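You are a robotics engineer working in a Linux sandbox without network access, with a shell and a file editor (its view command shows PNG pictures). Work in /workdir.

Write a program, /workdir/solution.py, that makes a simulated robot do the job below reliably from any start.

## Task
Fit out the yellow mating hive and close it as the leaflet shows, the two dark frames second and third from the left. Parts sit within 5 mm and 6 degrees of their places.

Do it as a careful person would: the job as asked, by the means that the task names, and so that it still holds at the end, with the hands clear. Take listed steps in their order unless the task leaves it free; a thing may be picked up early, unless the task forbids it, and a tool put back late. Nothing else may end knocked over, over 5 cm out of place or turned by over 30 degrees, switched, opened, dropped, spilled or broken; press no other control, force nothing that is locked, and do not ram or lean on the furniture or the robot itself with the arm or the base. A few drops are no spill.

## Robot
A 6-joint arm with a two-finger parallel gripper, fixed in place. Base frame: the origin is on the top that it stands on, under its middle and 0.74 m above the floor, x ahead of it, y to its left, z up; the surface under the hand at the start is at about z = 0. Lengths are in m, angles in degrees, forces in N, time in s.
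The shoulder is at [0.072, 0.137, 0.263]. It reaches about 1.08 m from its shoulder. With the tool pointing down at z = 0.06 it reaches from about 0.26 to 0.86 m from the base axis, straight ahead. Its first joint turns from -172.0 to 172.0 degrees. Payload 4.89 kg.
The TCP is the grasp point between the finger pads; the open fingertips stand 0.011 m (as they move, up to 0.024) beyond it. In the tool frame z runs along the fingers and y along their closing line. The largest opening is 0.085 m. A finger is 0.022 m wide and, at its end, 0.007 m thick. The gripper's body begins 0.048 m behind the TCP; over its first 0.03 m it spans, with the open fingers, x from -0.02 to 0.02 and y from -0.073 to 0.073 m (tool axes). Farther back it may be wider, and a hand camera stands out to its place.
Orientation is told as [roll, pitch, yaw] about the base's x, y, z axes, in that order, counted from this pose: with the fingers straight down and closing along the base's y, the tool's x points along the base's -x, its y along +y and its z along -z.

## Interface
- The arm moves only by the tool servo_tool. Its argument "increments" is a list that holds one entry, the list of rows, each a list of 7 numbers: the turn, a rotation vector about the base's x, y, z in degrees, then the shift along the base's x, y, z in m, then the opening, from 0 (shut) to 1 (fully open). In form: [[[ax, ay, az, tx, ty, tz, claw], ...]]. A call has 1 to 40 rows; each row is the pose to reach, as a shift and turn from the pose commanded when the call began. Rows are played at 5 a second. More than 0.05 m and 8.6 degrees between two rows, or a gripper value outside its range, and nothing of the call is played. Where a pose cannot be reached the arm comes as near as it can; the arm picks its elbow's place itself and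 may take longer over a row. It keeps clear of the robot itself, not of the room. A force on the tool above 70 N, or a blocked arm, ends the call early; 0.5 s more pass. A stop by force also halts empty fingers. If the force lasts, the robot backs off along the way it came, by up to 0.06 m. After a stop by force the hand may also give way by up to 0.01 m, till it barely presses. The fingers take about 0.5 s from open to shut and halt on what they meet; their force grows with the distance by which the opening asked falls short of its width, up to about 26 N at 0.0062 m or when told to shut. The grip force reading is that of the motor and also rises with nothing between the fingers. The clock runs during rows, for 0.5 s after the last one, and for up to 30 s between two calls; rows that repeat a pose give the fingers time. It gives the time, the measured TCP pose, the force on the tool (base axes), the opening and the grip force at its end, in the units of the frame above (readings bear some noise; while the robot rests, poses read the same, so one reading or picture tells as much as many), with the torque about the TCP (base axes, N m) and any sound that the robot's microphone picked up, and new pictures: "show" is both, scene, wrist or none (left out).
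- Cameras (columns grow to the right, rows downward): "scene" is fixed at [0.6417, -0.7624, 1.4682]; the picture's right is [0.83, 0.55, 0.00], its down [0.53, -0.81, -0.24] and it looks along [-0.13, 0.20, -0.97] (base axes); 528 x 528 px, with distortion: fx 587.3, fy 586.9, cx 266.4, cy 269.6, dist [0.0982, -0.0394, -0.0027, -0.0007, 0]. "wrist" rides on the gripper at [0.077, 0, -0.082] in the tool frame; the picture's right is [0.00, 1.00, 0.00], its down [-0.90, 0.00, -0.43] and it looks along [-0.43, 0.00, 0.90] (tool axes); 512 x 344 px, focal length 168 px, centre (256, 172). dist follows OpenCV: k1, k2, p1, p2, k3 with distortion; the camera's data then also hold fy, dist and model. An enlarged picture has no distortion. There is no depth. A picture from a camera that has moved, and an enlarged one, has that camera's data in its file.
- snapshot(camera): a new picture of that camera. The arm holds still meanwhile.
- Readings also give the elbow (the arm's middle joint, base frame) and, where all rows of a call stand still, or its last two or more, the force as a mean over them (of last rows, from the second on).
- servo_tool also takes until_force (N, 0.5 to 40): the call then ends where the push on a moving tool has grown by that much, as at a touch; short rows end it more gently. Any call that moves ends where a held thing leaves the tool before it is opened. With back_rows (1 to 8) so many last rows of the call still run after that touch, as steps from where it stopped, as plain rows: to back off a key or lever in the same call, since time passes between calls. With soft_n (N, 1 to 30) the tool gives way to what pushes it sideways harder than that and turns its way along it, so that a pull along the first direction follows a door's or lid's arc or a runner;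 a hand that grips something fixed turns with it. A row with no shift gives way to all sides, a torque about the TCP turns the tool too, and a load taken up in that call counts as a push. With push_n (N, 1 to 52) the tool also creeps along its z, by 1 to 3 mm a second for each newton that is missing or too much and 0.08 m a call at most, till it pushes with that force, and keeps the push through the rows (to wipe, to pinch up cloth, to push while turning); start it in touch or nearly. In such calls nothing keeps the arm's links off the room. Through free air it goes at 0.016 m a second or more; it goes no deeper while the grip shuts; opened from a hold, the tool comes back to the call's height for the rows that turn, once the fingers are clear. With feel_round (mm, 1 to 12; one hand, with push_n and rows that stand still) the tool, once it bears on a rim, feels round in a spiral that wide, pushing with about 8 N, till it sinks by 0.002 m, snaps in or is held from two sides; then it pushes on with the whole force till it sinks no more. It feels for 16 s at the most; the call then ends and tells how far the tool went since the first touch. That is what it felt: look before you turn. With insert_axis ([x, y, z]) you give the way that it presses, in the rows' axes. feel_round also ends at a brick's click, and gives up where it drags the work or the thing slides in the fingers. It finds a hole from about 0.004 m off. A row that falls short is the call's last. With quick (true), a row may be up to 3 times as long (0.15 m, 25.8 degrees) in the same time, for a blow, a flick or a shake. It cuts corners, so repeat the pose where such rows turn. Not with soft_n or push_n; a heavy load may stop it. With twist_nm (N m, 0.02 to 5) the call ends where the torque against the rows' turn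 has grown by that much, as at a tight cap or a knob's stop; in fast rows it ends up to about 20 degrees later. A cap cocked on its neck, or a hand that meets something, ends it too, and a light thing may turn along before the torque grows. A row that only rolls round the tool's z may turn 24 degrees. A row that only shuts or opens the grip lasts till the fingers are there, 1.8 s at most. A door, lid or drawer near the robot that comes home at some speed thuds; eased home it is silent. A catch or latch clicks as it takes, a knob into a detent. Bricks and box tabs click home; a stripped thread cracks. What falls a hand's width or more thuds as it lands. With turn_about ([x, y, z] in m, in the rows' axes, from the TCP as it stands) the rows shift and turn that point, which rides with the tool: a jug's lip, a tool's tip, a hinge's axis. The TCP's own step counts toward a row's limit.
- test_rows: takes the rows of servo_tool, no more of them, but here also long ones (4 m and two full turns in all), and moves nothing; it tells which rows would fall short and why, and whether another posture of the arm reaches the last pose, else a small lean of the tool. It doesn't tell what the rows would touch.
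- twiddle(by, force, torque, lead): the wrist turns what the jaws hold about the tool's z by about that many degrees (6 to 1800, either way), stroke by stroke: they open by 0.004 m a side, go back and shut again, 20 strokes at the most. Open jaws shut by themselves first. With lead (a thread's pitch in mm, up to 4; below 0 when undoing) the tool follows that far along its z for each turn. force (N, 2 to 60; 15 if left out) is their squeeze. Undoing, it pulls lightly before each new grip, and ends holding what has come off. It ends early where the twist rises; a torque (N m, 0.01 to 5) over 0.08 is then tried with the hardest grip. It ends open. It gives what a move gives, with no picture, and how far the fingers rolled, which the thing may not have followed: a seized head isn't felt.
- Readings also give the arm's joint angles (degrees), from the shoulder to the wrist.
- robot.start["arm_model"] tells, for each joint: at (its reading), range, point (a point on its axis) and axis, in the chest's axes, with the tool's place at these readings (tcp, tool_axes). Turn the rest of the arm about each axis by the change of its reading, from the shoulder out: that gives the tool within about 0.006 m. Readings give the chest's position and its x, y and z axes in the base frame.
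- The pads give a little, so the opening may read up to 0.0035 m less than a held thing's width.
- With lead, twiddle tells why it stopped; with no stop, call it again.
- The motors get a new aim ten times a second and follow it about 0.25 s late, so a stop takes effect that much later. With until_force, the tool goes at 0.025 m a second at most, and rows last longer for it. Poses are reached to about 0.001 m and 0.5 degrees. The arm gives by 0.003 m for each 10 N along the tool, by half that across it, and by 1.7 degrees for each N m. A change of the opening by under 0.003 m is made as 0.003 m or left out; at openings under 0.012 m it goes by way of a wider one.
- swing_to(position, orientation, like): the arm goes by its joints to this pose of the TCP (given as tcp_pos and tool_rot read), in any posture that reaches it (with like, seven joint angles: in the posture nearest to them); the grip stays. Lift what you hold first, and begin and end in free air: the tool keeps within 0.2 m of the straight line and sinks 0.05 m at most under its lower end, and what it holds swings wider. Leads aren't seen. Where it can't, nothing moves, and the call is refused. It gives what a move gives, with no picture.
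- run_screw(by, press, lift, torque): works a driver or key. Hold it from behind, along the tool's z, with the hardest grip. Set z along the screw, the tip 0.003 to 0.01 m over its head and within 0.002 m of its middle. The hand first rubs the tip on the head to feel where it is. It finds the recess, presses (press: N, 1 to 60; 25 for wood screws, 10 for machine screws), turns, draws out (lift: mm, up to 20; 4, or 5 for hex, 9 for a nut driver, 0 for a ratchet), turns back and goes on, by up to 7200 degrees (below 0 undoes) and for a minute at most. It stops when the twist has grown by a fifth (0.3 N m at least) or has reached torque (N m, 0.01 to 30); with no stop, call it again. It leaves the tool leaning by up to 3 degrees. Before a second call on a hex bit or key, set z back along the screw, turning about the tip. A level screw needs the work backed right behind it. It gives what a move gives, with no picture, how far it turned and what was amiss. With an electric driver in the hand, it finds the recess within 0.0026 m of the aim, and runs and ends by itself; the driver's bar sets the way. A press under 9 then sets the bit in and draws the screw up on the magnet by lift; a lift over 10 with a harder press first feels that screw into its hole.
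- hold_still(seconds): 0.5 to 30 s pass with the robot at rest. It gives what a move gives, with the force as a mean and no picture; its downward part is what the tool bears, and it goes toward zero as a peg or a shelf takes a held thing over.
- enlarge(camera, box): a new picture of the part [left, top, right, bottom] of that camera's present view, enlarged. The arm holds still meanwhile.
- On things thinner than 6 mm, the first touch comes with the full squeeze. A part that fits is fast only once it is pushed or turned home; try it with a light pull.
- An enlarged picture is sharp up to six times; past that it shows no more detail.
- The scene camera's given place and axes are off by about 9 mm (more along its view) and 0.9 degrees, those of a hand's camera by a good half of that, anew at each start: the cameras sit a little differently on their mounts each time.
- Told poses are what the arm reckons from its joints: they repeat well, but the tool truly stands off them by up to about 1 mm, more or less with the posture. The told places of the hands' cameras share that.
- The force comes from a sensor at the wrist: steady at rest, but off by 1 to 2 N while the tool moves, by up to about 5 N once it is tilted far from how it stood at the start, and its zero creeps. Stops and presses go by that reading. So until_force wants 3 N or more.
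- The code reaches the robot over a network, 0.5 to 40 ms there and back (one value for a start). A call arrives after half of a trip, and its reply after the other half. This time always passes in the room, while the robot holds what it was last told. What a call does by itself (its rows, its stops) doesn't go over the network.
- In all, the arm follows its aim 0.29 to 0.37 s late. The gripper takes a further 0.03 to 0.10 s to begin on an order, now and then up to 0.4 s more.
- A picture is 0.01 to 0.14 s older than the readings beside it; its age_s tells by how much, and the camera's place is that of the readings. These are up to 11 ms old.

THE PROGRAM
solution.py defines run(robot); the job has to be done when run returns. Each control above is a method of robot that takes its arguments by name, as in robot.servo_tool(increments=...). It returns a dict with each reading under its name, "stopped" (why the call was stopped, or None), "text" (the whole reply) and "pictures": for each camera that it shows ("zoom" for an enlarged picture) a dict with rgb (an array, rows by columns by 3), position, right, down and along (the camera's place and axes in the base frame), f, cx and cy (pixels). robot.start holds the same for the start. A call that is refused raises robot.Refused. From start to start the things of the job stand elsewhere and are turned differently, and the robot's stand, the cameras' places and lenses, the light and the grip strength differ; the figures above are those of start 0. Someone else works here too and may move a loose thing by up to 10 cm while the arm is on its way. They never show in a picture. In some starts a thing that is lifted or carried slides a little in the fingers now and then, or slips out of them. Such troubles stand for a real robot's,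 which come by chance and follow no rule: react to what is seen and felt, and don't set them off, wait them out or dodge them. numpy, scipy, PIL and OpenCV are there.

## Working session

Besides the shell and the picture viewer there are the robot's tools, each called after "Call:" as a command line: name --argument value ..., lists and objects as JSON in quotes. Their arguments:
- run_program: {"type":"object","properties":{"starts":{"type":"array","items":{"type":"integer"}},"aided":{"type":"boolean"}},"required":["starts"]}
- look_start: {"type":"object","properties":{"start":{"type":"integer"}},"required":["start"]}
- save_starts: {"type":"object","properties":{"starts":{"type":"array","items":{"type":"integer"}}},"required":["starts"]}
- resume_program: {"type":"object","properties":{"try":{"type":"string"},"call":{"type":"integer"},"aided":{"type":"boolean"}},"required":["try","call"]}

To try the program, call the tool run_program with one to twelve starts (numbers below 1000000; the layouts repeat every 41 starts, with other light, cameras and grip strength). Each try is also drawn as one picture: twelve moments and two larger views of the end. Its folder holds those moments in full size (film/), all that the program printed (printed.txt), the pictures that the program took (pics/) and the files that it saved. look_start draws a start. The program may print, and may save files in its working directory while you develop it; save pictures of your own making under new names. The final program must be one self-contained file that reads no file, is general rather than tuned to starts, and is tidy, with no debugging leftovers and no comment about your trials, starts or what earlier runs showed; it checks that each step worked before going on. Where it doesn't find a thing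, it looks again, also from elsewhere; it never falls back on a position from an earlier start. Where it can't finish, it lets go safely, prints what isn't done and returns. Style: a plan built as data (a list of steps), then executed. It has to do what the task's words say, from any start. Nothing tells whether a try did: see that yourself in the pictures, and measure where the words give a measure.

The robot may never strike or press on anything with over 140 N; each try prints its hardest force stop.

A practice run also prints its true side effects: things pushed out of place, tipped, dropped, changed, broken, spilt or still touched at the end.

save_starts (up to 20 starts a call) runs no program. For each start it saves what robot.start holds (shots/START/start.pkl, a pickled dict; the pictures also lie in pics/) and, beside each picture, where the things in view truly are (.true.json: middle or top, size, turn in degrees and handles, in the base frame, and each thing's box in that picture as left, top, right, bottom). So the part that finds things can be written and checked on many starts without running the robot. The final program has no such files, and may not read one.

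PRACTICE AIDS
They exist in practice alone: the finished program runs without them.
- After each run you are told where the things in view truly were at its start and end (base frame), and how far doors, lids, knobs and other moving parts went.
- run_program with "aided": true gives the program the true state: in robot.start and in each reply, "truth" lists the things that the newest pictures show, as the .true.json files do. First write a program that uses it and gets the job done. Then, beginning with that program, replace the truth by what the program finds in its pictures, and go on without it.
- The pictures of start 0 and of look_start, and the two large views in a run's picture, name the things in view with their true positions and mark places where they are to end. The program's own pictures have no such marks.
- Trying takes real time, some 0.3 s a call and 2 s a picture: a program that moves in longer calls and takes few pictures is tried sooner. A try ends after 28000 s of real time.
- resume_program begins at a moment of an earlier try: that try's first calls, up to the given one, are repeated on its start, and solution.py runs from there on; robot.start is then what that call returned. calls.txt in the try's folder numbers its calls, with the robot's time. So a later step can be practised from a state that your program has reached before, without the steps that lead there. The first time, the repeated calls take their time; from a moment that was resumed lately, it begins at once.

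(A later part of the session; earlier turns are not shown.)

View /workdir/tmp/a.png

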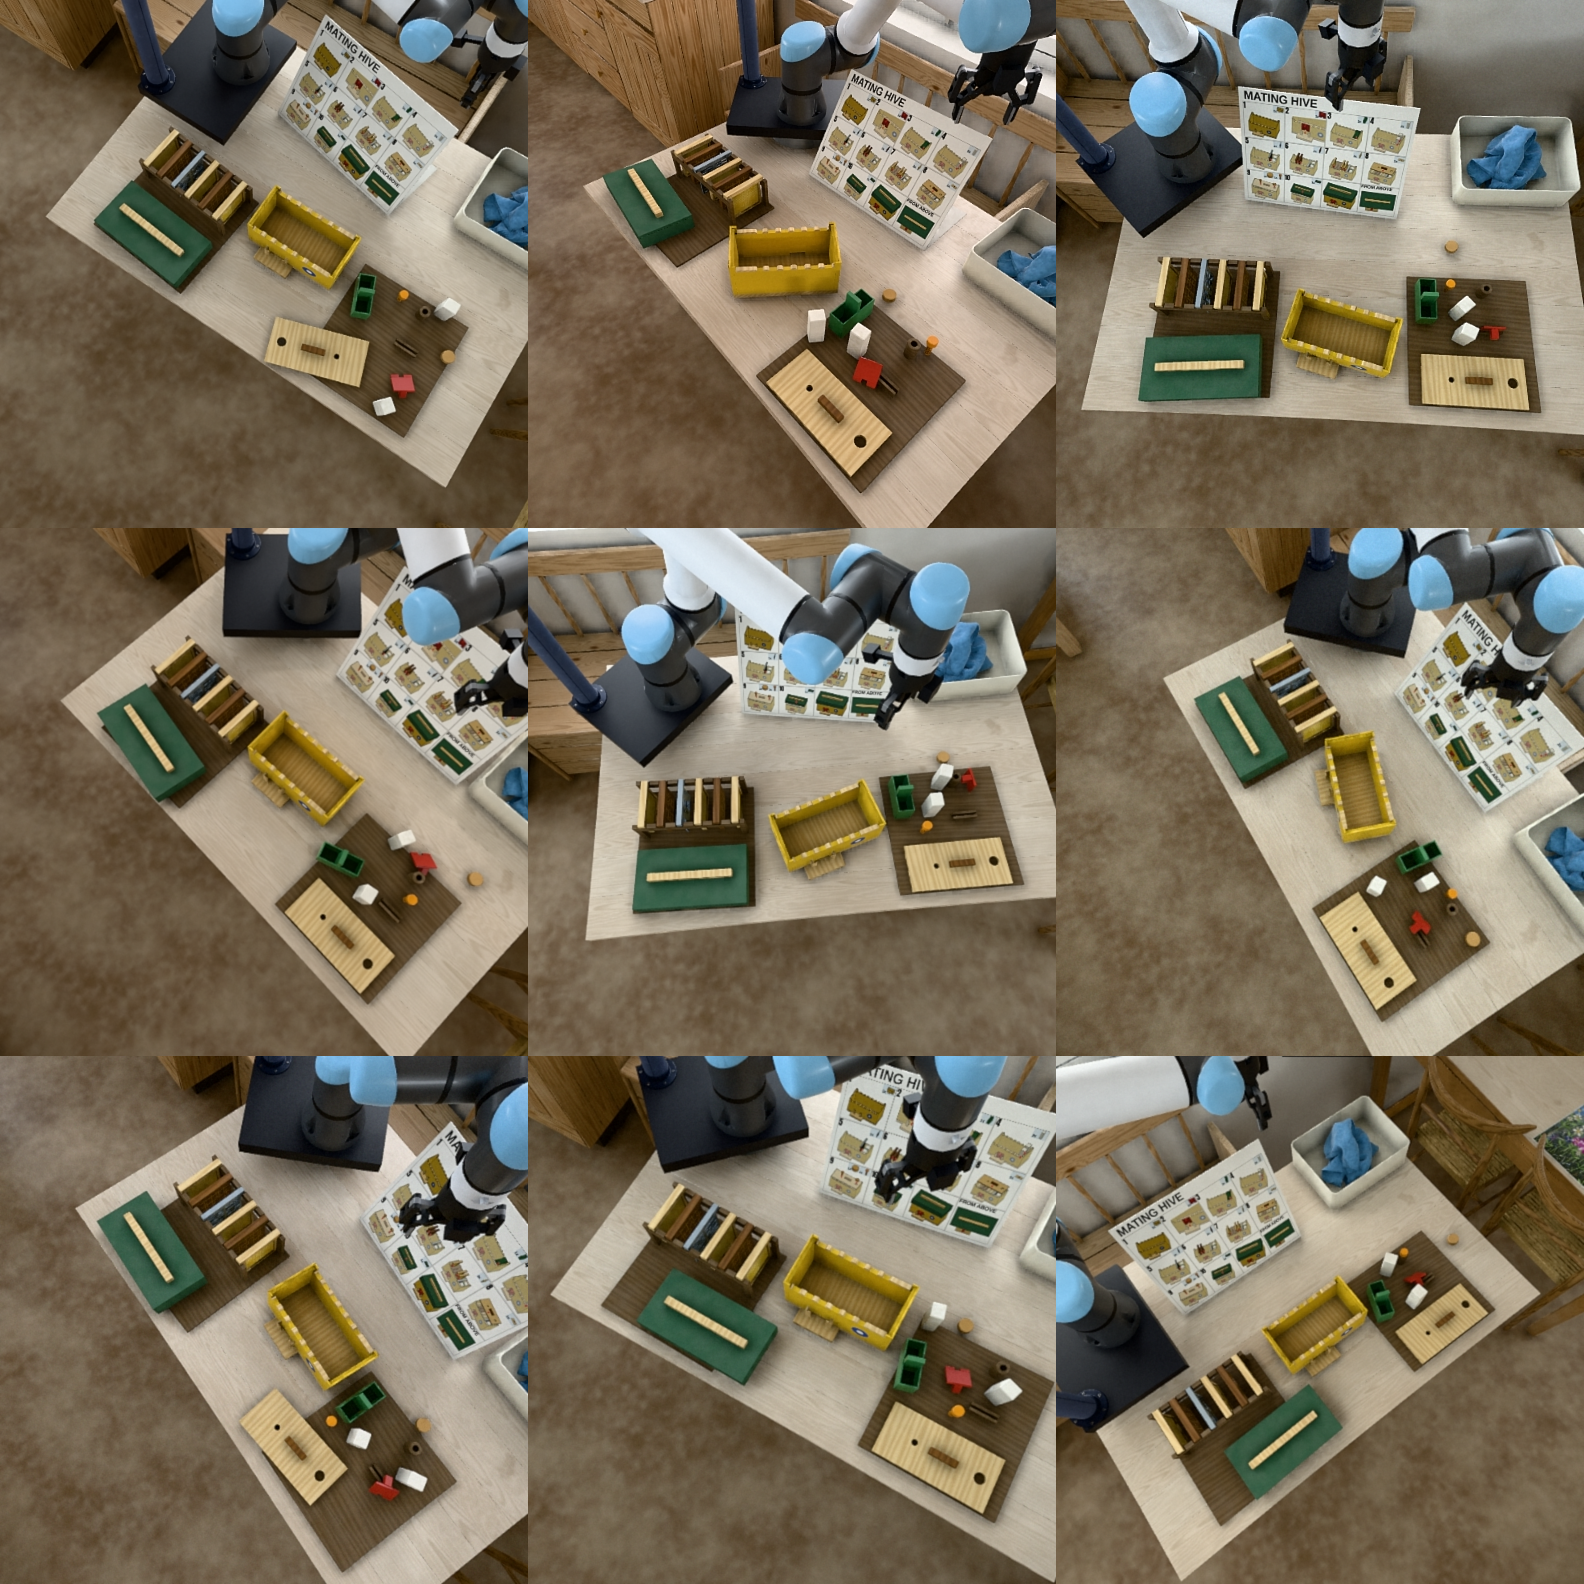

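View /workdir/tmp/b.png

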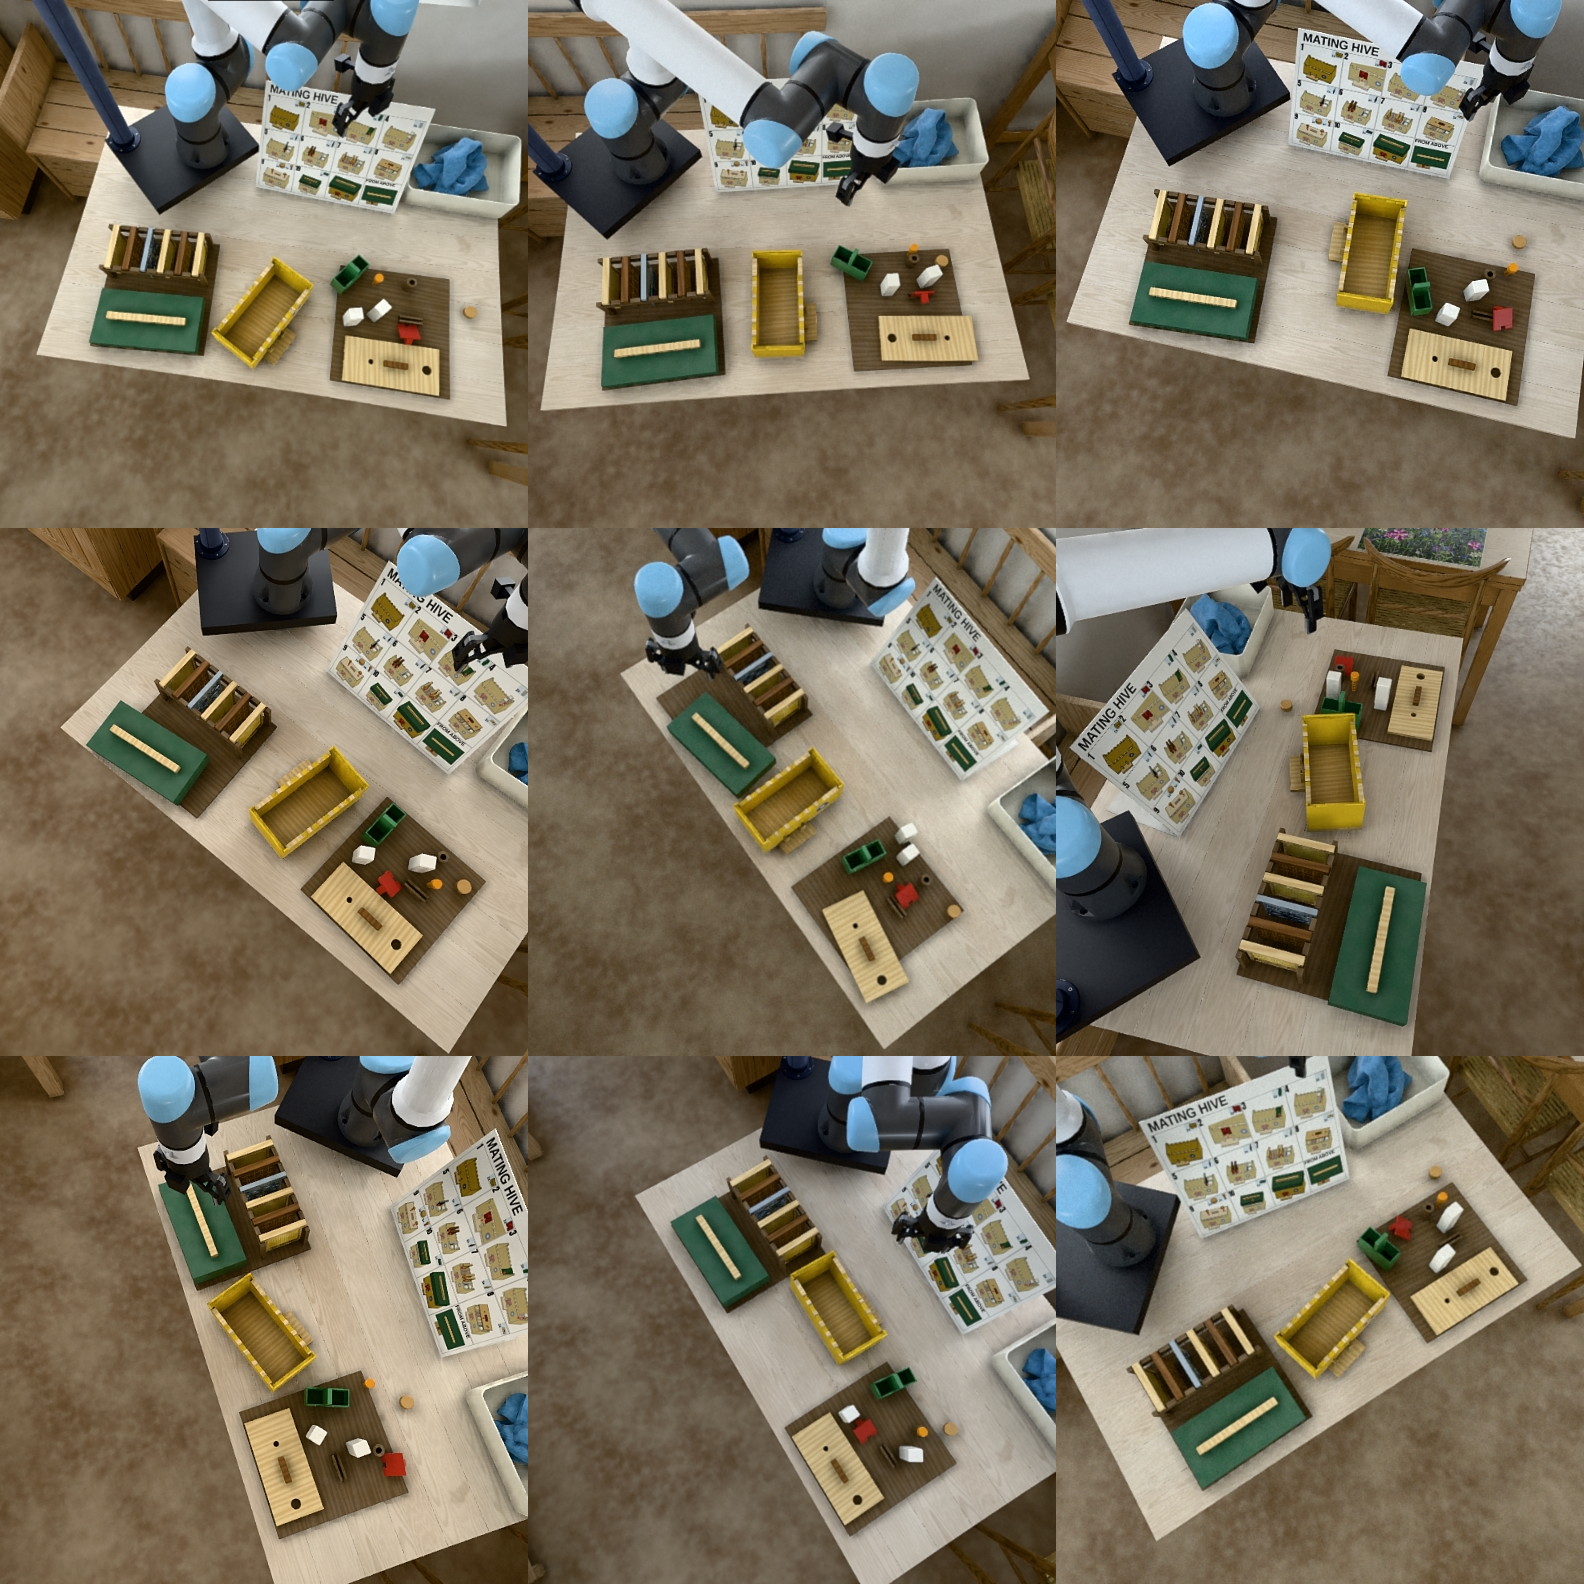

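View /workdir/tmp/c.png

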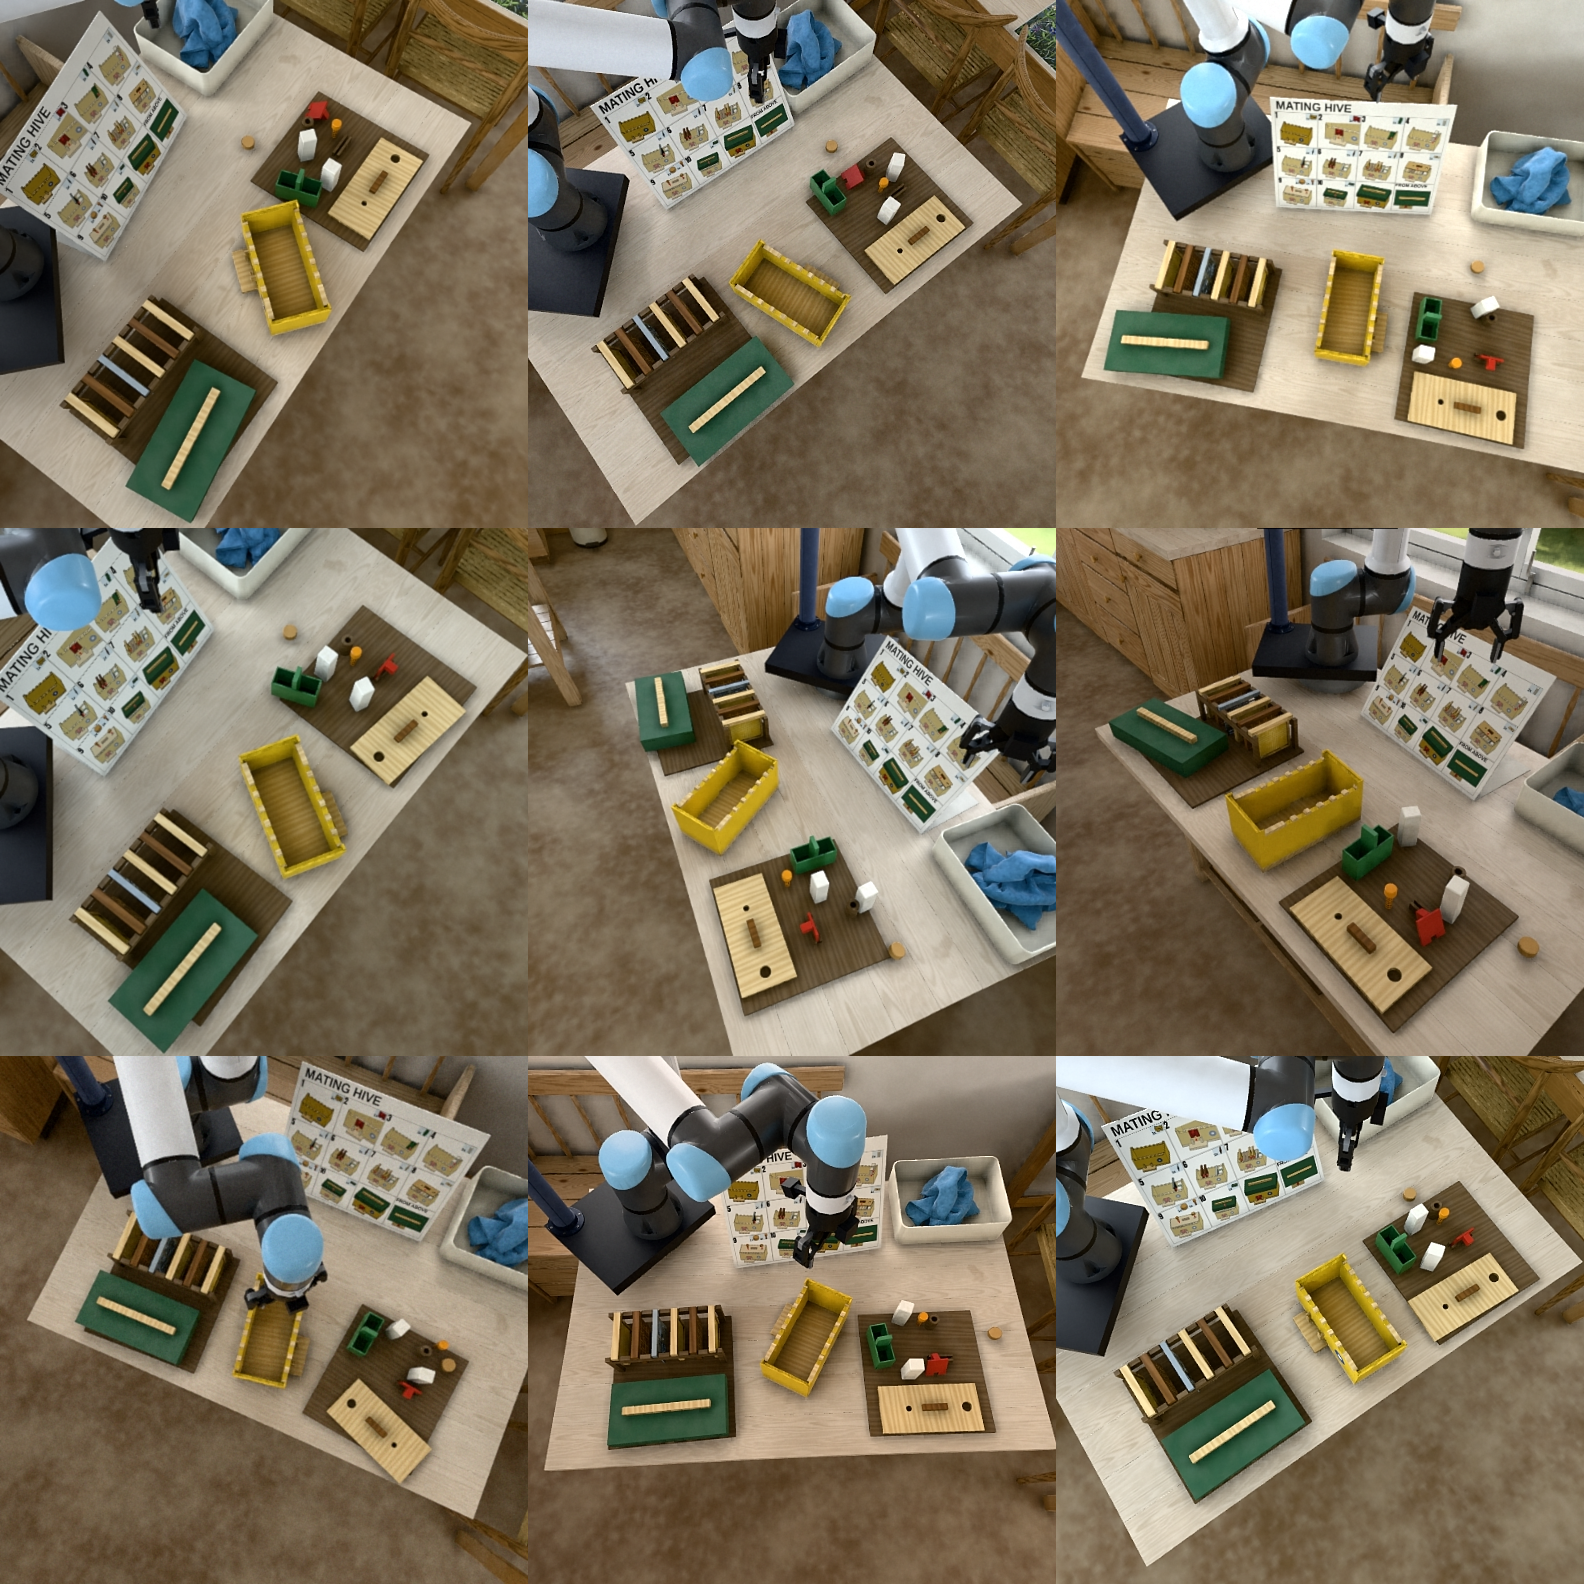

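```bash
cd /workdir; python3 - <<'E'
import pickle,json
import collections
T=collections.defaultdict(list)
for i in range(27):
    for t in json.load(open(f'shots/{i}/pics/000_scene.true.json'))['things']:
        if 'size' not in t: print(i,t); continue
        T[t['name']].append((i,t['centre'],t['size'],t['yaw'],t['tilt'],t['foot_top_z']))
for n in ['mating hive body','entrance slide','queen cage','hive feeder','crown board','feed hole cork','hive roof','queen excluder','mating hive leaflet']:
    print(n)
    for x in T[n]: print('  ',*x)
print(T.keys())
E
```

```text
22 {'name': 'blue t-shirt', 'centre': [0.553, 0.587, 0.037], 'corners': [[0.641, 0.641, 0.012], [0.5, 0.659, 0.051], [0.478, 0.503, 0.013], [0.605, 0.488, 0.006]], 'top_z': 0.118, 'own_corners': [[0.595, 0.607, 0.005], [0.559, 0.565, 0.005], [0.496, 0.504, 0.005], [0.548, 0.656, 0.005]], 'lies_open': 0.19, 'neck': [0.53, 0.567, 0.061], 'box': [436, 314, 537, 403]}
mating hive body
   0 [0.46, -0.33, 0.059] [0.25, 0.162, 0.118] 0.0 0 [0.0, 0.119]
   1 [0.592, -0.002, 0.059] [0.25, 0.162, 0.118] -82.0 0 [0.0, 0.119]
   2 [0.674, -0.031, 0.059] [0.25, 0.162, 0.118] 31.0 0 [0.0, 0.119]
   3 [0.514, -0.021, 0.059] [0.25, 0.162, 0.118] 48.0 0 [0.0, 0.119]
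   4 [0.633, -0.046, 0.059] [0.25, 0.162, 0.118] 62.0 0 [0.0, 0.119]
   5 [0.555, 0.074, 0.059] [0.25, 0.162, 0.118] 25.0 0 [0.0, 0.119]
   6 [0.57, 0.033, 0.059] [0.25, 0.162, 0.118] 42.0 0 [0.0, 0.119]
   7 [0.558, 0.092, 0.059] [0.25, 0.162, 0.118] 45.0 0 [0.0, 0.119]
   8 [0.478, -0.341, 0.059] [0.25, 0.162, 0.118] 0.0 0 [0.0, 0.119]
   9 [0.566, -0.143, 0.059] [0.25, 0.162, 0.118] 105.0 0 [0.0, 0.119]
   10 [0.615, -0.034, 0.059] [0.25, 0.162, 0.118] 133.0 0 [0.0, 0.119]
   11 [0.584, 0.065, 0.059] [0.25, 0.162, 0.118] -42.0 0 [0.0, 0.119]
   12 [0.605, -0.009, 0.059] [0.25, 0.162, 0.118] -58.0 0 [0.0, 0.119]
   13 [0.691, -0.029, 0.059] [0.25, 0.162, 0.118] 137.0 0 [0.0, 0.119]
   14 [0.565, 0.021, 0.059] [0.25, 0.162, 0.118] -119.0 0 [0.0, 0.119]
   15 [0.646, 0.009, 0.059] [0.25, 0.162, 0.118] -116.0 0 [0.0, 0.119]
   16 [0.529, 0.099, 0.059] [0.25, 0.162, 0.118] -136.0 0 [0.0, 0.119]
   17 [0.595, -0.09, 0.059] [0.25, 0.162, 0.118] 60.0 0 [0.0, 0.119]
   18 [0.605, -0.1, 0.059] [0.25, 0.162, 0.118] -85.0 0 [0.0, 0.119]
   19 [0.588, -0.096, 0.059] [0.25, 0.162, 0.118] 153.0 0 [0.0, 0.119]
   20 [0.597, 0.027, 0.059] [0.25, 0.162, 0.118] 135.0 0 [0.0, 0.119]
   21 [0.642, -0.069, 0.059] [0.25, 0.162, 0.118] 106.0 0 [0.0, 0.119]
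   22 [0.605, -0.125, 0.059] [0.25, 0.162, 0.118] -11.0 0 [0.0, 0.119]
   23 [0.637, -0.046, 0.059] [0.25, 0.162, 0.118] -49.0 0 [0.0, 0.119]
   24 [0.612, 0.039, 0.059] [0.25, 0.162, 0.118] 145.0 0 [0.0, 0.119]
   25 [0.564, 0.024, 0.059] [0.25, 0.162, 0.118] -74.0 0 [0.0, 0.119]
   26 [0.639, -0.044, 0.059] [0.25, 0.162, 0.118] -47.0 0 [0.0, 0.119]
entrance slide
   0 [0.859, -0.48, 0.014] [0.05, 0.028, 0.05] 33.0 54 [-0.012, 0.041]
   1 [0.864, 0.203, 0.017] [0.05, 0.028, 0.05] -115.0 59 [-0.013, 0.046]
   2 [0.903, 0.256, 0.032] [0.05, 0.028, 0.05] 45.0 3 [0.007, 0.058]
   3 [0.714, 0.275, 0.013] [0.05, 0.028, 0.05] 87.0 47 [-0.018, 0.045]
   4 [0.815, 0.3, 0.033] [0.05, 0.028, 0.05] -41.0 2 [0.007, 0.058]
   5 [0.839, 0.309, 0.025] [0.05, 0.028, 0.05] 53.0 29 [-0.004, 0.054]
   6 [0.875, 0.239, 0.025] [0.05, 0.028, 0.05] -102.0 29 [-0.004, 0.054]
   7 [0.78, 0.274, 0.014] [0.05, 0.028, 0.05] 64.0 54 [-0.012, 0.041]
   8 [0.796, -0.379, 0.024] [0.05, 0.028, 0.05] -9.0 32 [-0.005, 0.053]
   9 [0.812, 0.128, 0.014] [0.05, 0.028, 0.05] 48.0 54 [-0.012, 0.041]
   10 [0.868, 0.221, 0.032] [0.05, 0.028, 0.05] 45.0 3 [0.007, 0.058]
   11 [0.88, 0.258, 0.018] [0.05, 0.028, 0.05] -110.0 63 [-0.013, 0.049]
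   12 [0.827, 0.168, 0.014] [0.05, 0.028, 0.05] 30.0 54 [-0.012, 0.041]
   13 [0.86, 0.283, 0.014] [0.05, 0.028, 0.05] -45.0 54 [-0.012, 0.041]
   14 [0.818, 0.32, 0.014] [0.05, 0.028, 0.05] 140.0 54 [-0.012, 0.041]
   15 [0.794, 0.415, 0.009] [0.05, 0.028, 0.05] -148.0 65 [-0.014, 0.033]
   16 [0.818, 0.221, 0.014] [0.05, 0.028, 0.05] -40.0 54 [-0.012, 0.041]
   17 [0.695, 0.201, 0.014] [0.05, 0.028, 0.05] -86.0 54 [-0.012, 0.04]
   18 [0.786, 0.294, 0.014] [0.05, 0.028, 0.05] 57.0 54 [-0.012, 0.041]
   19 [0.712, 0.229, 0.014] [0.05, 0.028, 0.05] 117.0 54 [-0.012, 0.041]
   20 [0.879, 0.212, 0.032] [0.05, 0.028, 0.05] 43.0 3 [0.007, 0.058]
   21 [0.868, 0.221, 0.032] [0.05, 0.028, 0.05] 45.0 3 [0.007, 0.058]
   22 [0.836, 0.194, 0.032] [0.05, 0.028, 0.05] 42.0 3 [0.007, 0.058]
   23 [0.886, 0.221, 0.025] [0.05, 0.028, 0.05] -54.0 29 [-0.004, 0.054]
   24 [0.855, 0.281, 0.032] [0.05, 0.028, 0.05] 39.0 3 [0.007, 0.058]
   25 [0.858, 0.207, 0.024] [0.05, 0.028, 0.05] -131.0 32 [-0.005, 0.053]
   26 [0.894, 0.225, 0.032] [0.05, 0.028, 0.05] 44.0 3 [0.007, 0.058]
queen cage
   0 [0.745, -0.295, 0.037] [0.022, 0.022, 0.058] 34.0 0 [0.008, 0.066]
   1 [0.803, 0.33, 0.037] [0.022, 0.022, 0.058] 139.0 0 [0.008, 0.066]
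   2 [0.754, 0.267, 0.037] [0.022, 0.022, 0.058] 82.0 0 [0.008, 0.066]
   3 [0.799, 0.234, 0.037] [0.022, 0.022, 0.058] -180.0 0 [0.008, 0.066]
   4 [0.809, 0.125, 0.037] [0.022, 0.022, 0.058] 78.0 0 [0.008, 0.066]
   5 [0.751, 0.368, 0.037] [0.022, 0.022, 0.058] -91.0 0 [0.008, 0.066]
   6 [0.759, 0.103, 0.037] [0.022, 0.022, 0.058] -31.0 0 [0.008, 0.066]
   7 [0.844, 0.24, 0.037] [0.022, 0.022, 0.058] 169.0 0 [0.008, 0.066]
   8 [0.81, -0.3, 0.039] [0.022, 0.022, 0.058] 0.0 0 [0.01, 0.068]
   9 [0.654, 0.155, 0.037] [0.022, 0.022, 0.058] -69.0 0 [0.008, 0.066]
   10 [0.767, 0.309, 0.037] [0.022, 0.022, 0.058] -4.0 0 [0.008, 0.066]
   11 [0.801, 0.34, 0.037] [0.022, 0.022, 0.058] 133.0 0 [0.008, 0.066]
   12 [0.836, 0.268, 0.037] [0.022, 0.022, 0.058] -99.0 0 [0.008, 0.066]
   13 [0.831, 0.231, 0.037] [0.022, 0.022, 0.058] 88.0 0 [0.008, 0.066]
   14 [0.798, 0.238, 0.037] [0.022, 0.022, 0.058] -23.0 0 [0.008, 0.066]
   15 [0.655, 0.281, 0.037] [0.022, 0.022, 0.058] -55.0 0 [0.008, 0.066]
   16 [0.79, 0.354, 0.039] [0.022, 0.022, 0.058] 46.0 0 [0.01, 0.068]
   17 [0.777, 0.285, 0.037] [0.022, 0.022, 0.058] 28.0 0 [0.008, 0.066]
   18 [0.813, 0.231, 0.037] [0.022, 0.022, 0.058] 160.0 0 [0.008, 0.066]
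   19 [0.783, 0.202, 0.037] [0.022, 0.022, 0.058] -154.0 0 [0.008, 0.066]
   20 [0.832, 0.143, 0.037] [0.022, 0.022, 0.058] -163.0 0 [0.008, 0.066]
   21 [0.798, 0.256, 0.037] [0.022, 0.022, 0.058] -47.0 0 [0.008, 0.066]
   22 [0.752, 0.11, 0.037] [0.022, 0.022, 0.058] -55.0 0 [0.008, 0.066]
   23 [0.844, 0.158, 0.037] [0.022, 0.022, 0.058] 55.0 0 [0.008, 0.066]
   24 [0.78, 0.399, 0.037] [0.022, 0.022, 0.058] -156.0 0 [0.008, 0.066]
   25 [0.761, 0.273, 0.037] [0.022, 0.022, 0.058] 83.0 0 [0.008, 0.066]
   26 [0.831, 0.276, 0.037] [0.022, 0.022, 0.058] 107.0 0 [0.008, 0.066]
hive feeder
   0 [0.665, -0.348, 0.056] [0.041, 0.1, 0.096] -157.0 0 [0.008, 0.104]
   1 [0.734, 0.164, 0.056] [0.041, 0.1, 0.096] 47.0 0 [0.008, 0.104]
   2 [0.742, 0.198, 0.056] [0.041, 0.1, 0.096] 45.0 0 [0.008, 0.104]
   3 [0.712, 0.077, 0.056] [0.041, 0.1, 0.096] 155.0 0 [0.008, 0.104]
   4 [0.713, 0.157, 0.056] [0.041, 0.1, 0.096] 45.0 0 [0.008, 0.104]
   5 [0.681, 0.278, 0.056] [0.041, 0.1, 0.096] -142.0 0 [0.008, 0.104]
   6 [0.707, 0.163, 0.056] [0.041, 0.1, 0.096] 45.0 0 [0.008, 0.104]
   7 [0.728, 0.185, 0.056] [0.041, 0.1, 0.096] 60.0 0 [0.008, 0.104]
   8 [0.67, -0.369, 0.056] [0.041, 0.1, 0.096] 161.0 0 [0.008, 0.104]
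   9 [0.597, 0.107, 0.056] [0.041, 0.1, 0.096] -173.0 0 [0.008, 0.104]
   10 [0.666, 0.173, 0.056] [0.041, 0.1, 0.096] 103.0 0 [0.008, 0.104]
   11 [0.728, 0.127, 0.056] [0.041, 0.1, 0.096] 65.0 0 [0.008, 0.104]
   12 [0.688, 0.177, 0.056] [0.041, 0.1, 0.096] 40.0 0 [0.008, 0.104]
   13 [0.787, 0.166, 0.056] [0.041, 0.1, 0.096] -144.0 0 [0.008, 0.104]
   14 [0.707, 0.163, 0.056] [0.041, 0.1, 0.096] 45.0 0 [0.008, 0.104]
   15 [0.728, 0.205, 0.056] [0.041, 0.1, 0.096] 24.0 0 [0.008, 0.104]
   16 [0.69, 0.267, 0.056] [0.041, 0.1, 0.096] 39.0 0 [0.008, 0.104]
   17 [0.651, 0.127, 0.056] [0.041, 0.1, 0.096] -120.0 0 [0.008, 0.104]
   18 [0.696, 0.093, 0.056] [0.041, 0.1, 0.096] -119.0 0 [0.008, 0.104]
   19 [0.645, 0.168, 0.056] [0.041, 0.1, 0.096] -139.0 0 [0.008, 0.104]
   20 [0.716, 0.159, 0.056] [0.041, 0.1, 0.096] 43.0 0 [0.008, 0.104]
   21 [0.663, 0.197, 0.056] [0.041, 0.1, 0.096] 66.0 0 [0.008, 0.104]
   22 [0.673, 0.144, 0.056] [0.041, 0.1, 0.096] 42.0 0 [0.008, 0.104]
   23 [0.742, 0.117, 0.056] [0.041, 0.1, 0.096] -133.0 0 [0.008, 0.104]
   24 [0.689, 0.24, 0.056] [0.041, 0.1, 0.096] 39.0 0 [0.008, 0.104]
   25 [0.729, 0.145, 0.056] [0.041, 0.1, 0.096] -127.0 0 [0.008, 0.104]
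   26 [0.732, 0.169, 0.056] [0.041, 0.1, 0.096] 44.0 0 [0.008, 0.104]
crown board
   0 [0.643, -0.524, 0.019] [0.24, 0.115, 0.022] -161.0 0 [0.008, 0.03]
   1 [0.943, 0.118, 0.019] [0.24, 0.115, 0.022] 47.0 0 [0.008, 0.03]
   2 [0.95, 0.146, 0.019] [0.24, 0.115, 0.022] 45.0 0 [0.008, 0.03]
   3 [0.879, 0.076, 0.019] [0.24, 0.115, 0.022] 45.0 0 [0.008, 0.03]
   4 [0.921, 0.106, 0.019] [0.24, 0.115, 0.022] 45.0 0 [0.008, 0.03]
   5 [0.922, 0.202, 0.019] [0.24, 0.115, 0.022] 47.0 0 [0.008, 0.03]
   6 [0.824, 0.028, 0.019] [0.24, 0.115, 0.022] 52.0 0 [0.008, 0.03]
   7 [0.914, 0.182, 0.019] [0.24, 0.115, 0.022] 45.0 0 [0.008, 0.03]
   8 [0.775, -0.518, 0.019] [0.24, 0.115, 0.022] 0.0 0 [0.008, 0.03]
   9 [0.844, 0.041, 0.019] [0.24, 0.115, 0.022] 45.0 0 [0.008, 0.03]
   10 [0.939, 0.151, 0.019] [0.24, 0.115, 0.022] -138.0 0 [0.008, 0.03]
   11 [0.914, 0.111, 0.019] [0.24, 0.115, 0.022] 45.0 0 [0.008, 0.03]
   12 [0.89, 0.109, 0.019] [0.24, 0.115, 0.022] 40.0 0 [0.008, 0.03]
   13 [0.998, 0.199, 0.019] [0.24, 0.115, 0.022] 35.0 0 [0.008, 0.03]
   14 [0.914, 0.111, 0.019] [0.24, 0.115, 0.022] 45.0 0 [0.008, 0.03]
   15 [0.914, 0.182, 0.019] [0.24, 0.115, 0.022] 45.0 0 [0.008, 0.03]
   16 [0.923, 0.177, 0.019] [0.24, 0.115, 0.022] 46.0 0 [0.008, 0.03]
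   17 [0.879, 0.076, 0.019] [0.24, 0.115, 0.022] 45.0 0 [0.008, 0.03]
   18 [0.879, 0.076, 0.019] [0.24, 0.115, 0.022] 45.0 0 [0.008, 0.03]
   19 [0.879, 0.076, 0.019] [0.24, 0.115, 0.022] 45.0 0 [0.008, 0.03]
   20 [0.921, 0.101, 0.019] [0.24, 0.115, 0.022] 43.0 0 [0.008, 0.03]
   21 [0.898, 0.088, 0.019] [0.24, 0.115, 0.022] -142.0 0 [0.008, 0.03]
   22 [0.877, 0.083, 0.019] [0.24, 0.115, 0.022] 42.0 0 [0.008, 0.03]
   23 [0.913, 0.102, 0.019] [0.24, 0.115, 0.022] 44.0 0 [0.008, 0.03]
   24 [0.917, 0.184, 0.019] [0.24, 0.115, 0.022] -156.0 0 [0.008, 0.03]
   25 [0.914, 0.111, 0.019] [0.24, 0.115, 0.022] 45.0 0 [0.008, 0.03]
   26 [0.911, 0.093, 0.019] [0.24, 0.115, 0.022] 42.0 0 [0.008, 0.03]
feed hole cork
   0 [0.915, -0.357, 0.019] [0.032, 0.032, 0.021] 179.0 0 [0.008, 0.029]
   1 [0.661, 0.255, 0.011] [0.032, 0.032, 0.021] -138.0 0 [0.0, 0.021]
   2 [0.684, 0.365, 0.011] [0.032, 0.032, 0.021] -84.0 0 [0.0, 0.021]
   3 [0.747, 0.396, 0.011] [0.032, 0.032, 0.021] 171.0 0 [0.0, 0.021]
   4 [0.733, 0.333, 0.011] [0.032, 0.032, 0.021] -78.0 0 [0.0, 0.021]
   5 [0.838, 0.44, 0.019] [0.032, 0.032, 0.021] -32.0 0 [0.008, 0.029]
   6 [0.731, 0.313, 0.011] [0.032, 0.032, 0.021] -104.0 2 [0.0, 0.022]
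   7 [0.672, 0.336, 0.011] [0.032, 0.032, 0.021] 103.0 0 [0.0, 0.021]
   8 [0.974, -0.343, 0.011] [0.032, 0.032, 0.021] -54.0 0 [0.0, 0.021]
   9 [0.865, 0.302, 0.011] [0.032, 0.032, 0.021] 37.0 0 [0.0, 0.021]
   10 [0.844, 0.346, 0.019] [0.032, 0.032, 0.021] 24.0 0 [0.008, 0.029]
   11 [0.754, 0.412, 0.011] [0.032, 0.032, 0.021] -92.0 0 [0.0, 0.021]
   12 [0.846, 0.341, 0.019] [0.032, 0.032, 0.021] -4.0 0 [0.008, 0.029]
   13 [0.882, 0.405, 0.019] [0.032, 0.032, 0.021] 90.0 0 [0.008, 0.029]
   14 [0.61, 0.282, 0.011] [0.032, 0.032, 0.021] -1.0 0 [0.0, 0.021]
   15 [0.649, 0.386, 0.011] [0.032, 0.032, 0.021] 67.0 0 [0.0, 0.021]
   16 [0.765, 0.432, 0.011] [0.032, 0.032, 0.021] 136.0 0 [0.0, 0.021]
   17 [0.753, 0.376, 0.011] [0.032, 0.032, 0.021] -37.0 0 [0.0, 0.021]
   18 [0.603, 0.249, 0.011] [0.032, 0.032, 0.021] -3.0 0 [0.0, 0.021]
   19 [0.644, 0.314, 0.011] [0.032, 0.032, 0.021] -167.0 0 [0.0, 0.021]
   20 [0.677, 0.356, 0.011] [0.032, 0.032, 0.021] 68.0 0 [0.0, 0.021]
   21 [0.664, 0.342, 0.011] [0.032, 0.032, 0.021] 147.0 0 [0.0, 0.021]
   22 [0.801, 0.38, 0.013] [0.032, 0.032, 0.021] 102.0 20 [-0.004, 0.03]
   23 [0.906, 0.391, 0.011] [0.032, 0.032, 0.021] 66.0 0 [0.0, 0.021]
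   24 [0.832, 0.404, 0.019] [0.032, 0.032, 0.021] -47.0 0 [0.008, 0.029]
   25 [0.921, 0.382, 0.011] [0.032, 0.032, 0.021] 137.0 0 [0.0, 0.021]
   26 [0.747, 0.337, 0.011] [0.032, 0.032, 0.021] -134.0 0 [0.0, 0.021]
hive roof
   0 [0.132, -0.506, 0.039] [0.268, 0.143, 0.062] -5.0 0 [0.008, 0.07]
   1 [0.413, -0.393, 0.039] [0.268, 0.143, 0.062] -142.0 0 [0.008, 0.07]
   2 [0.498, -0.305, 0.039] [0.268, 0.143, 0.062] -131.0 0 [0.008, 0.07]
   3 [0.426, -0.388, 0.039] [0.268, 0.143, 0.062] -144.0 0 [0.008, 0.07]
   4 [0.441, -0.34, 0.039] [0.268, 0.143, 0.062] 43.0 0 [0.008, 0.07]
   5 [0.449, -0.261, 0.039] [0.268, 0.143, 0.062] 45.0 0 [0.008, 0.07]
   6 [0.43, -0.382, 0.038] [0.268, 0.143, 0.062] 43.0 3 [0.0, 0.076]
   7 [0.522, -0.207, 0.039] [0.268, 0.143, 0.062] 44.0 0 [0.008, 0.07]
   8 [0.239, -0.511, 0.039] [0.268, 0.143, 0.062] 1.0 0 [0.008, 0.07]
   9 [0.379, -0.398, 0.039] [0.268, 0.143, 0.062] 48.0 0 [0.008, 0.07]
   10 [0.458, -0.323, 0.039] [0.268, 0.143, 0.062] 48.0 0 [0.008, 0.07]
   11 [0.467, -0.326, 0.039] [0.268, 0.143, 0.062] 49.0 0 [0.008, 0.07]
   12 [0.443, -0.377, 0.038] [0.268, 0.143, 0.062] 51.0 3 [0.0, 0.077]
   13 [0.547, -0.247, 0.039] [0.268, 0.143, 0.062] 55.0 0 [0.008, 0.07]
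   14 [0.458, -0.361, 0.039] [0.268, 0.143, 0.062] 44.0 2 [0.004, 0.074]
   15 [0.469, -0.265, 0.039] [0.268, 0.143, 0.062] 47.0 0 [0.008, 0.07]
   16 [0.451, -0.253, 0.039] [0.268, 0.143, 0.062] 46.0 0 [0.008, 0.07]
   17 [0.424, -0.363, 0.039] [0.268, 0.143, 0.062] 46.0 0 [0.008, 0.07]
   18 [0.382, -0.403, 0.039] [0.268, 0.143, 0.062] 53.0 0 [0.008, 0.07]
   19 [0.468, -0.362, 0.038] [0.268, 0.143, 0.062] 46.0 3 [0.0, 0.076]
   20 [0.4, -0.391, 0.039] [0.268, 0.143, 0.062] -129.0 0 [0.008, 0.07]
   21 [0.393, -0.364, 0.039] [0.268, 0.143, 0.062] 45.0 0 [0.008, 0.07]
   22 [0.382, -0.444, 0.038] [0.268, 0.143, 0.062] 37.0 2 [0.004, 0.073]
   23 [0.391, -0.389, 0.039] [0.268, 0.143, 0.062] -122.0 0 [0.008, 0.07]
   24 [0.444, -0.266, 0.039] [0.268, 0.143, 0.062] 46.0 0 [0.008, 0.07]
   25 [0.458, -0.321, 0.039] [0.268, 0.143, 0.062] 48.0 0 [0.008, 0.07]
   26 [0.456, -0.318, 0.039] [0.268, 0.143, 0.062] 45.0 0 [0.008, 0.07]
queen excluder
   0 [0.125, -0.33, 0.057] [0.012, 0.12, 0.094] -5.0 0 [0.01, 0.104]
   1 [0.313, -0.224, 0.057] [0.012, 0.12, 0.094] 47.0 0 [0.01, 0.104]
   2 [0.356, -0.182, 0.057] [0.012, 0.12, 0.094] 45.0 0 [0.01, 0.104]
   3 [0.29, -0.263, 0.057] [0.012, 0.12, 0.094] 45.0 0 [0.01, 0.104]
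   4 [0.306, -0.226, 0.057] [0.012, 0.12, 0.094] 43.0 0 [0.01, 0.104]
   5 [0.309, -0.153, 0.057] [0.012, 0.12, 0.094] 45.0 0 [0.01, 0.104]
   6 [0.309, -0.223, 0.057] [0.012, 0.12, 0.094] 48.0 0 [0.01, 0.104]
   7 [0.321, -0.162, 0.057] [0.012, 0.12, 0.094] 43.0 0 [0.01, 0.104]
   8 [0.123, -0.33, 0.057] [0.012, 0.12, 0.094] 0.0 0 [0.01, 0.104]
   9 [0.234, -0.296, 0.057] [0.012, 0.12, 0.094] 48.0 0 [0.01, 0.104]
   10 [0.313, -0.223, 0.057] [0.012, 0.12, 0.094] 48.0 0 [0.01, 0.104]
   11 [0.32, -0.228, 0.057] [0.012, 0.12, 0.094] 49.0 0 [0.01, 0.104]
   12 [0.32, -0.217, 0.057] [0.012, 0.12, 0.094] 45.0 0 [0.01, 0.104]
   13 [0.34, -0.193, 0.057] [0.012, 0.12, 0.094] 46.0 0 [0.01, 0.104]
   14 [0.33, -0.225, 0.057] [0.012, 0.12, 0.094] 44.0 0 [0.01, 0.104]
   15 [0.325, -0.163, 0.057] [0.012, 0.12, 0.094] 47.0 0 [0.01, 0.104]
   16 [0.309, -0.149, 0.057] [0.012, 0.12, 0.094] 46.0 0 [0.01, 0.104]
   17 [0.283, -0.258, 0.057] [0.012, 0.12, 0.094] 46.0 0 [0.01, 0.104]
   18 [0.271, -0.267, 0.057] [0.012, 0.12, 0.094] 44.0 0 [0.01, 0.104]
   19 [0.285, -0.251, 0.057] [0.012, 0.12, 0.094] 46.0 0 [0.01, 0.104]
   20 [0.314, -0.229, 0.057] [0.012, 0.12, 0.094] 44.0 0 [0.01, 0.104]
   21 [0.313, -0.215, 0.057] [0.012, 0.12, 0.094] 48.0 0 [0.01, 0.104]
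   22 [0.286, -0.267, 0.057] [0.012, 0.12, 0.094] 44.0 0 [0.01, 0.104]
   23 [0.318, -0.216, 0.057] [0.012, 0.12, 0.094] 44.0 0 [0.01, 0.104]
   24 [0.322, -0.151, 0.057] [0.012, 0.12, 0.094] 47.0 0 [0.01, 0.104]
   25 [0.313, -0.22, 0.057] [0.012, 0.12, 0.094] 48.0 0 [0.01, 0.104]
   26 [0.316, -0.211, 0.057] [0.012, 0.12, 0.094] 45.0 0 [0.01, 0.104]
mating hive leaflet
   0 [0.421, 0.024, 0.133] [0.42, 0.193, 0.265] -12.0 0 [0.0, 0.265]
   1 [0.295, 0.257, 0.133] [0.42, 0.193, 0.265] 49.0 0 [0.0, 0.265]
   2 [0.305, 0.262, 0.133] [0.42, 0.193, 0.265] 39.0 0 [0.0, 0.265]
   3 [0.299, 0.295, 0.133] [0.42, 0.193, 0.265] 44.0 0 [0.0, 0.265]
   5 [0.3, 0.345, 0.133] [0.42, 0.193, 0.265] 46.0 0 [0.0, 0.265]
   6 [0.344, 0.315, 0.133] [0.42, 0.193, 0.265] 39.0 0 [0.0, 0.265]
   7 [0.308, 0.349, 0.133] [0.42, 0.193, 0.265] 53.0 0 [0.0, 0.265]
   8 [0.414, 0.042, 0.133] [0.42, 0.193, 0.265] 1.0 0 [0.0, 0.265]
   9 [0.304, 0.282, 0.133] [0.42, 0.193, 0.265] 41.0 0 [0.0, 0.265]
   11 [0.306, 0.291, 0.133] [0.42, 0.193, 0.265] 44.0 0 [0.0, 0.265]
   12 [0.346, 0.309, 0.133] [0.42, 0.193, 0.265] 40.0 0 [0.0, 0.265]
   14 [0.325, 0.274, 0.133] [0.42, 0.193, 0.265] 36.0 0 [0.0, 0.265]
   16 [0.297, 0.359, 0.133] [0.42, 0.193, 0.265] 42.0 0 [0.0, 0.265]
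   17 [0.312, 0.271, 0.133] [0.42, 0.193, 0.265] 36.0 0 [0.0, 0.265]
   18 [0.271, 0.237, 0.133] [0.42, 0.193, 0.265] 56.0 0 [0.0, 0.265]
   19 [0.319, 0.3, 0.133] [0.42, 0.193, 0.265] 43.0 0 [0.0, 0.265]
   20 [0.287, 0.249, 0.133] [0.42, 0.193, 0.265] 52.0 0 [0.0, 0.265]
   21 [0.289, 0.265, 0.133] [0.42, 0.193, 0.265] 52.0 0 [0.0, 0.265]
   23 [0.318, 0.297, 0.133] [0.42, 0.193, 0.265] 39.0 0 [0.0, 0.265]
   25 [0.335, 0.287, 0.133] [0.42, 0.193, 0.265] 52.0 0 [0.0, 0.265]
   26 [0.304, 0.287, 0.133] [0.42, 0.193, 0.265] 38.0 0 [0.0, 0.265]
dict_keys(['mating hive body', 'pale wax frame', 'dark comb frame', 'bee candy block', 'entrance slide', 'hive feeder', 'queen excluder', 'crown board', 'queen cage', 'feed hole cork', 'hive roof', 'mating hive leaflet', 'feeder board', 'frame board'])
```

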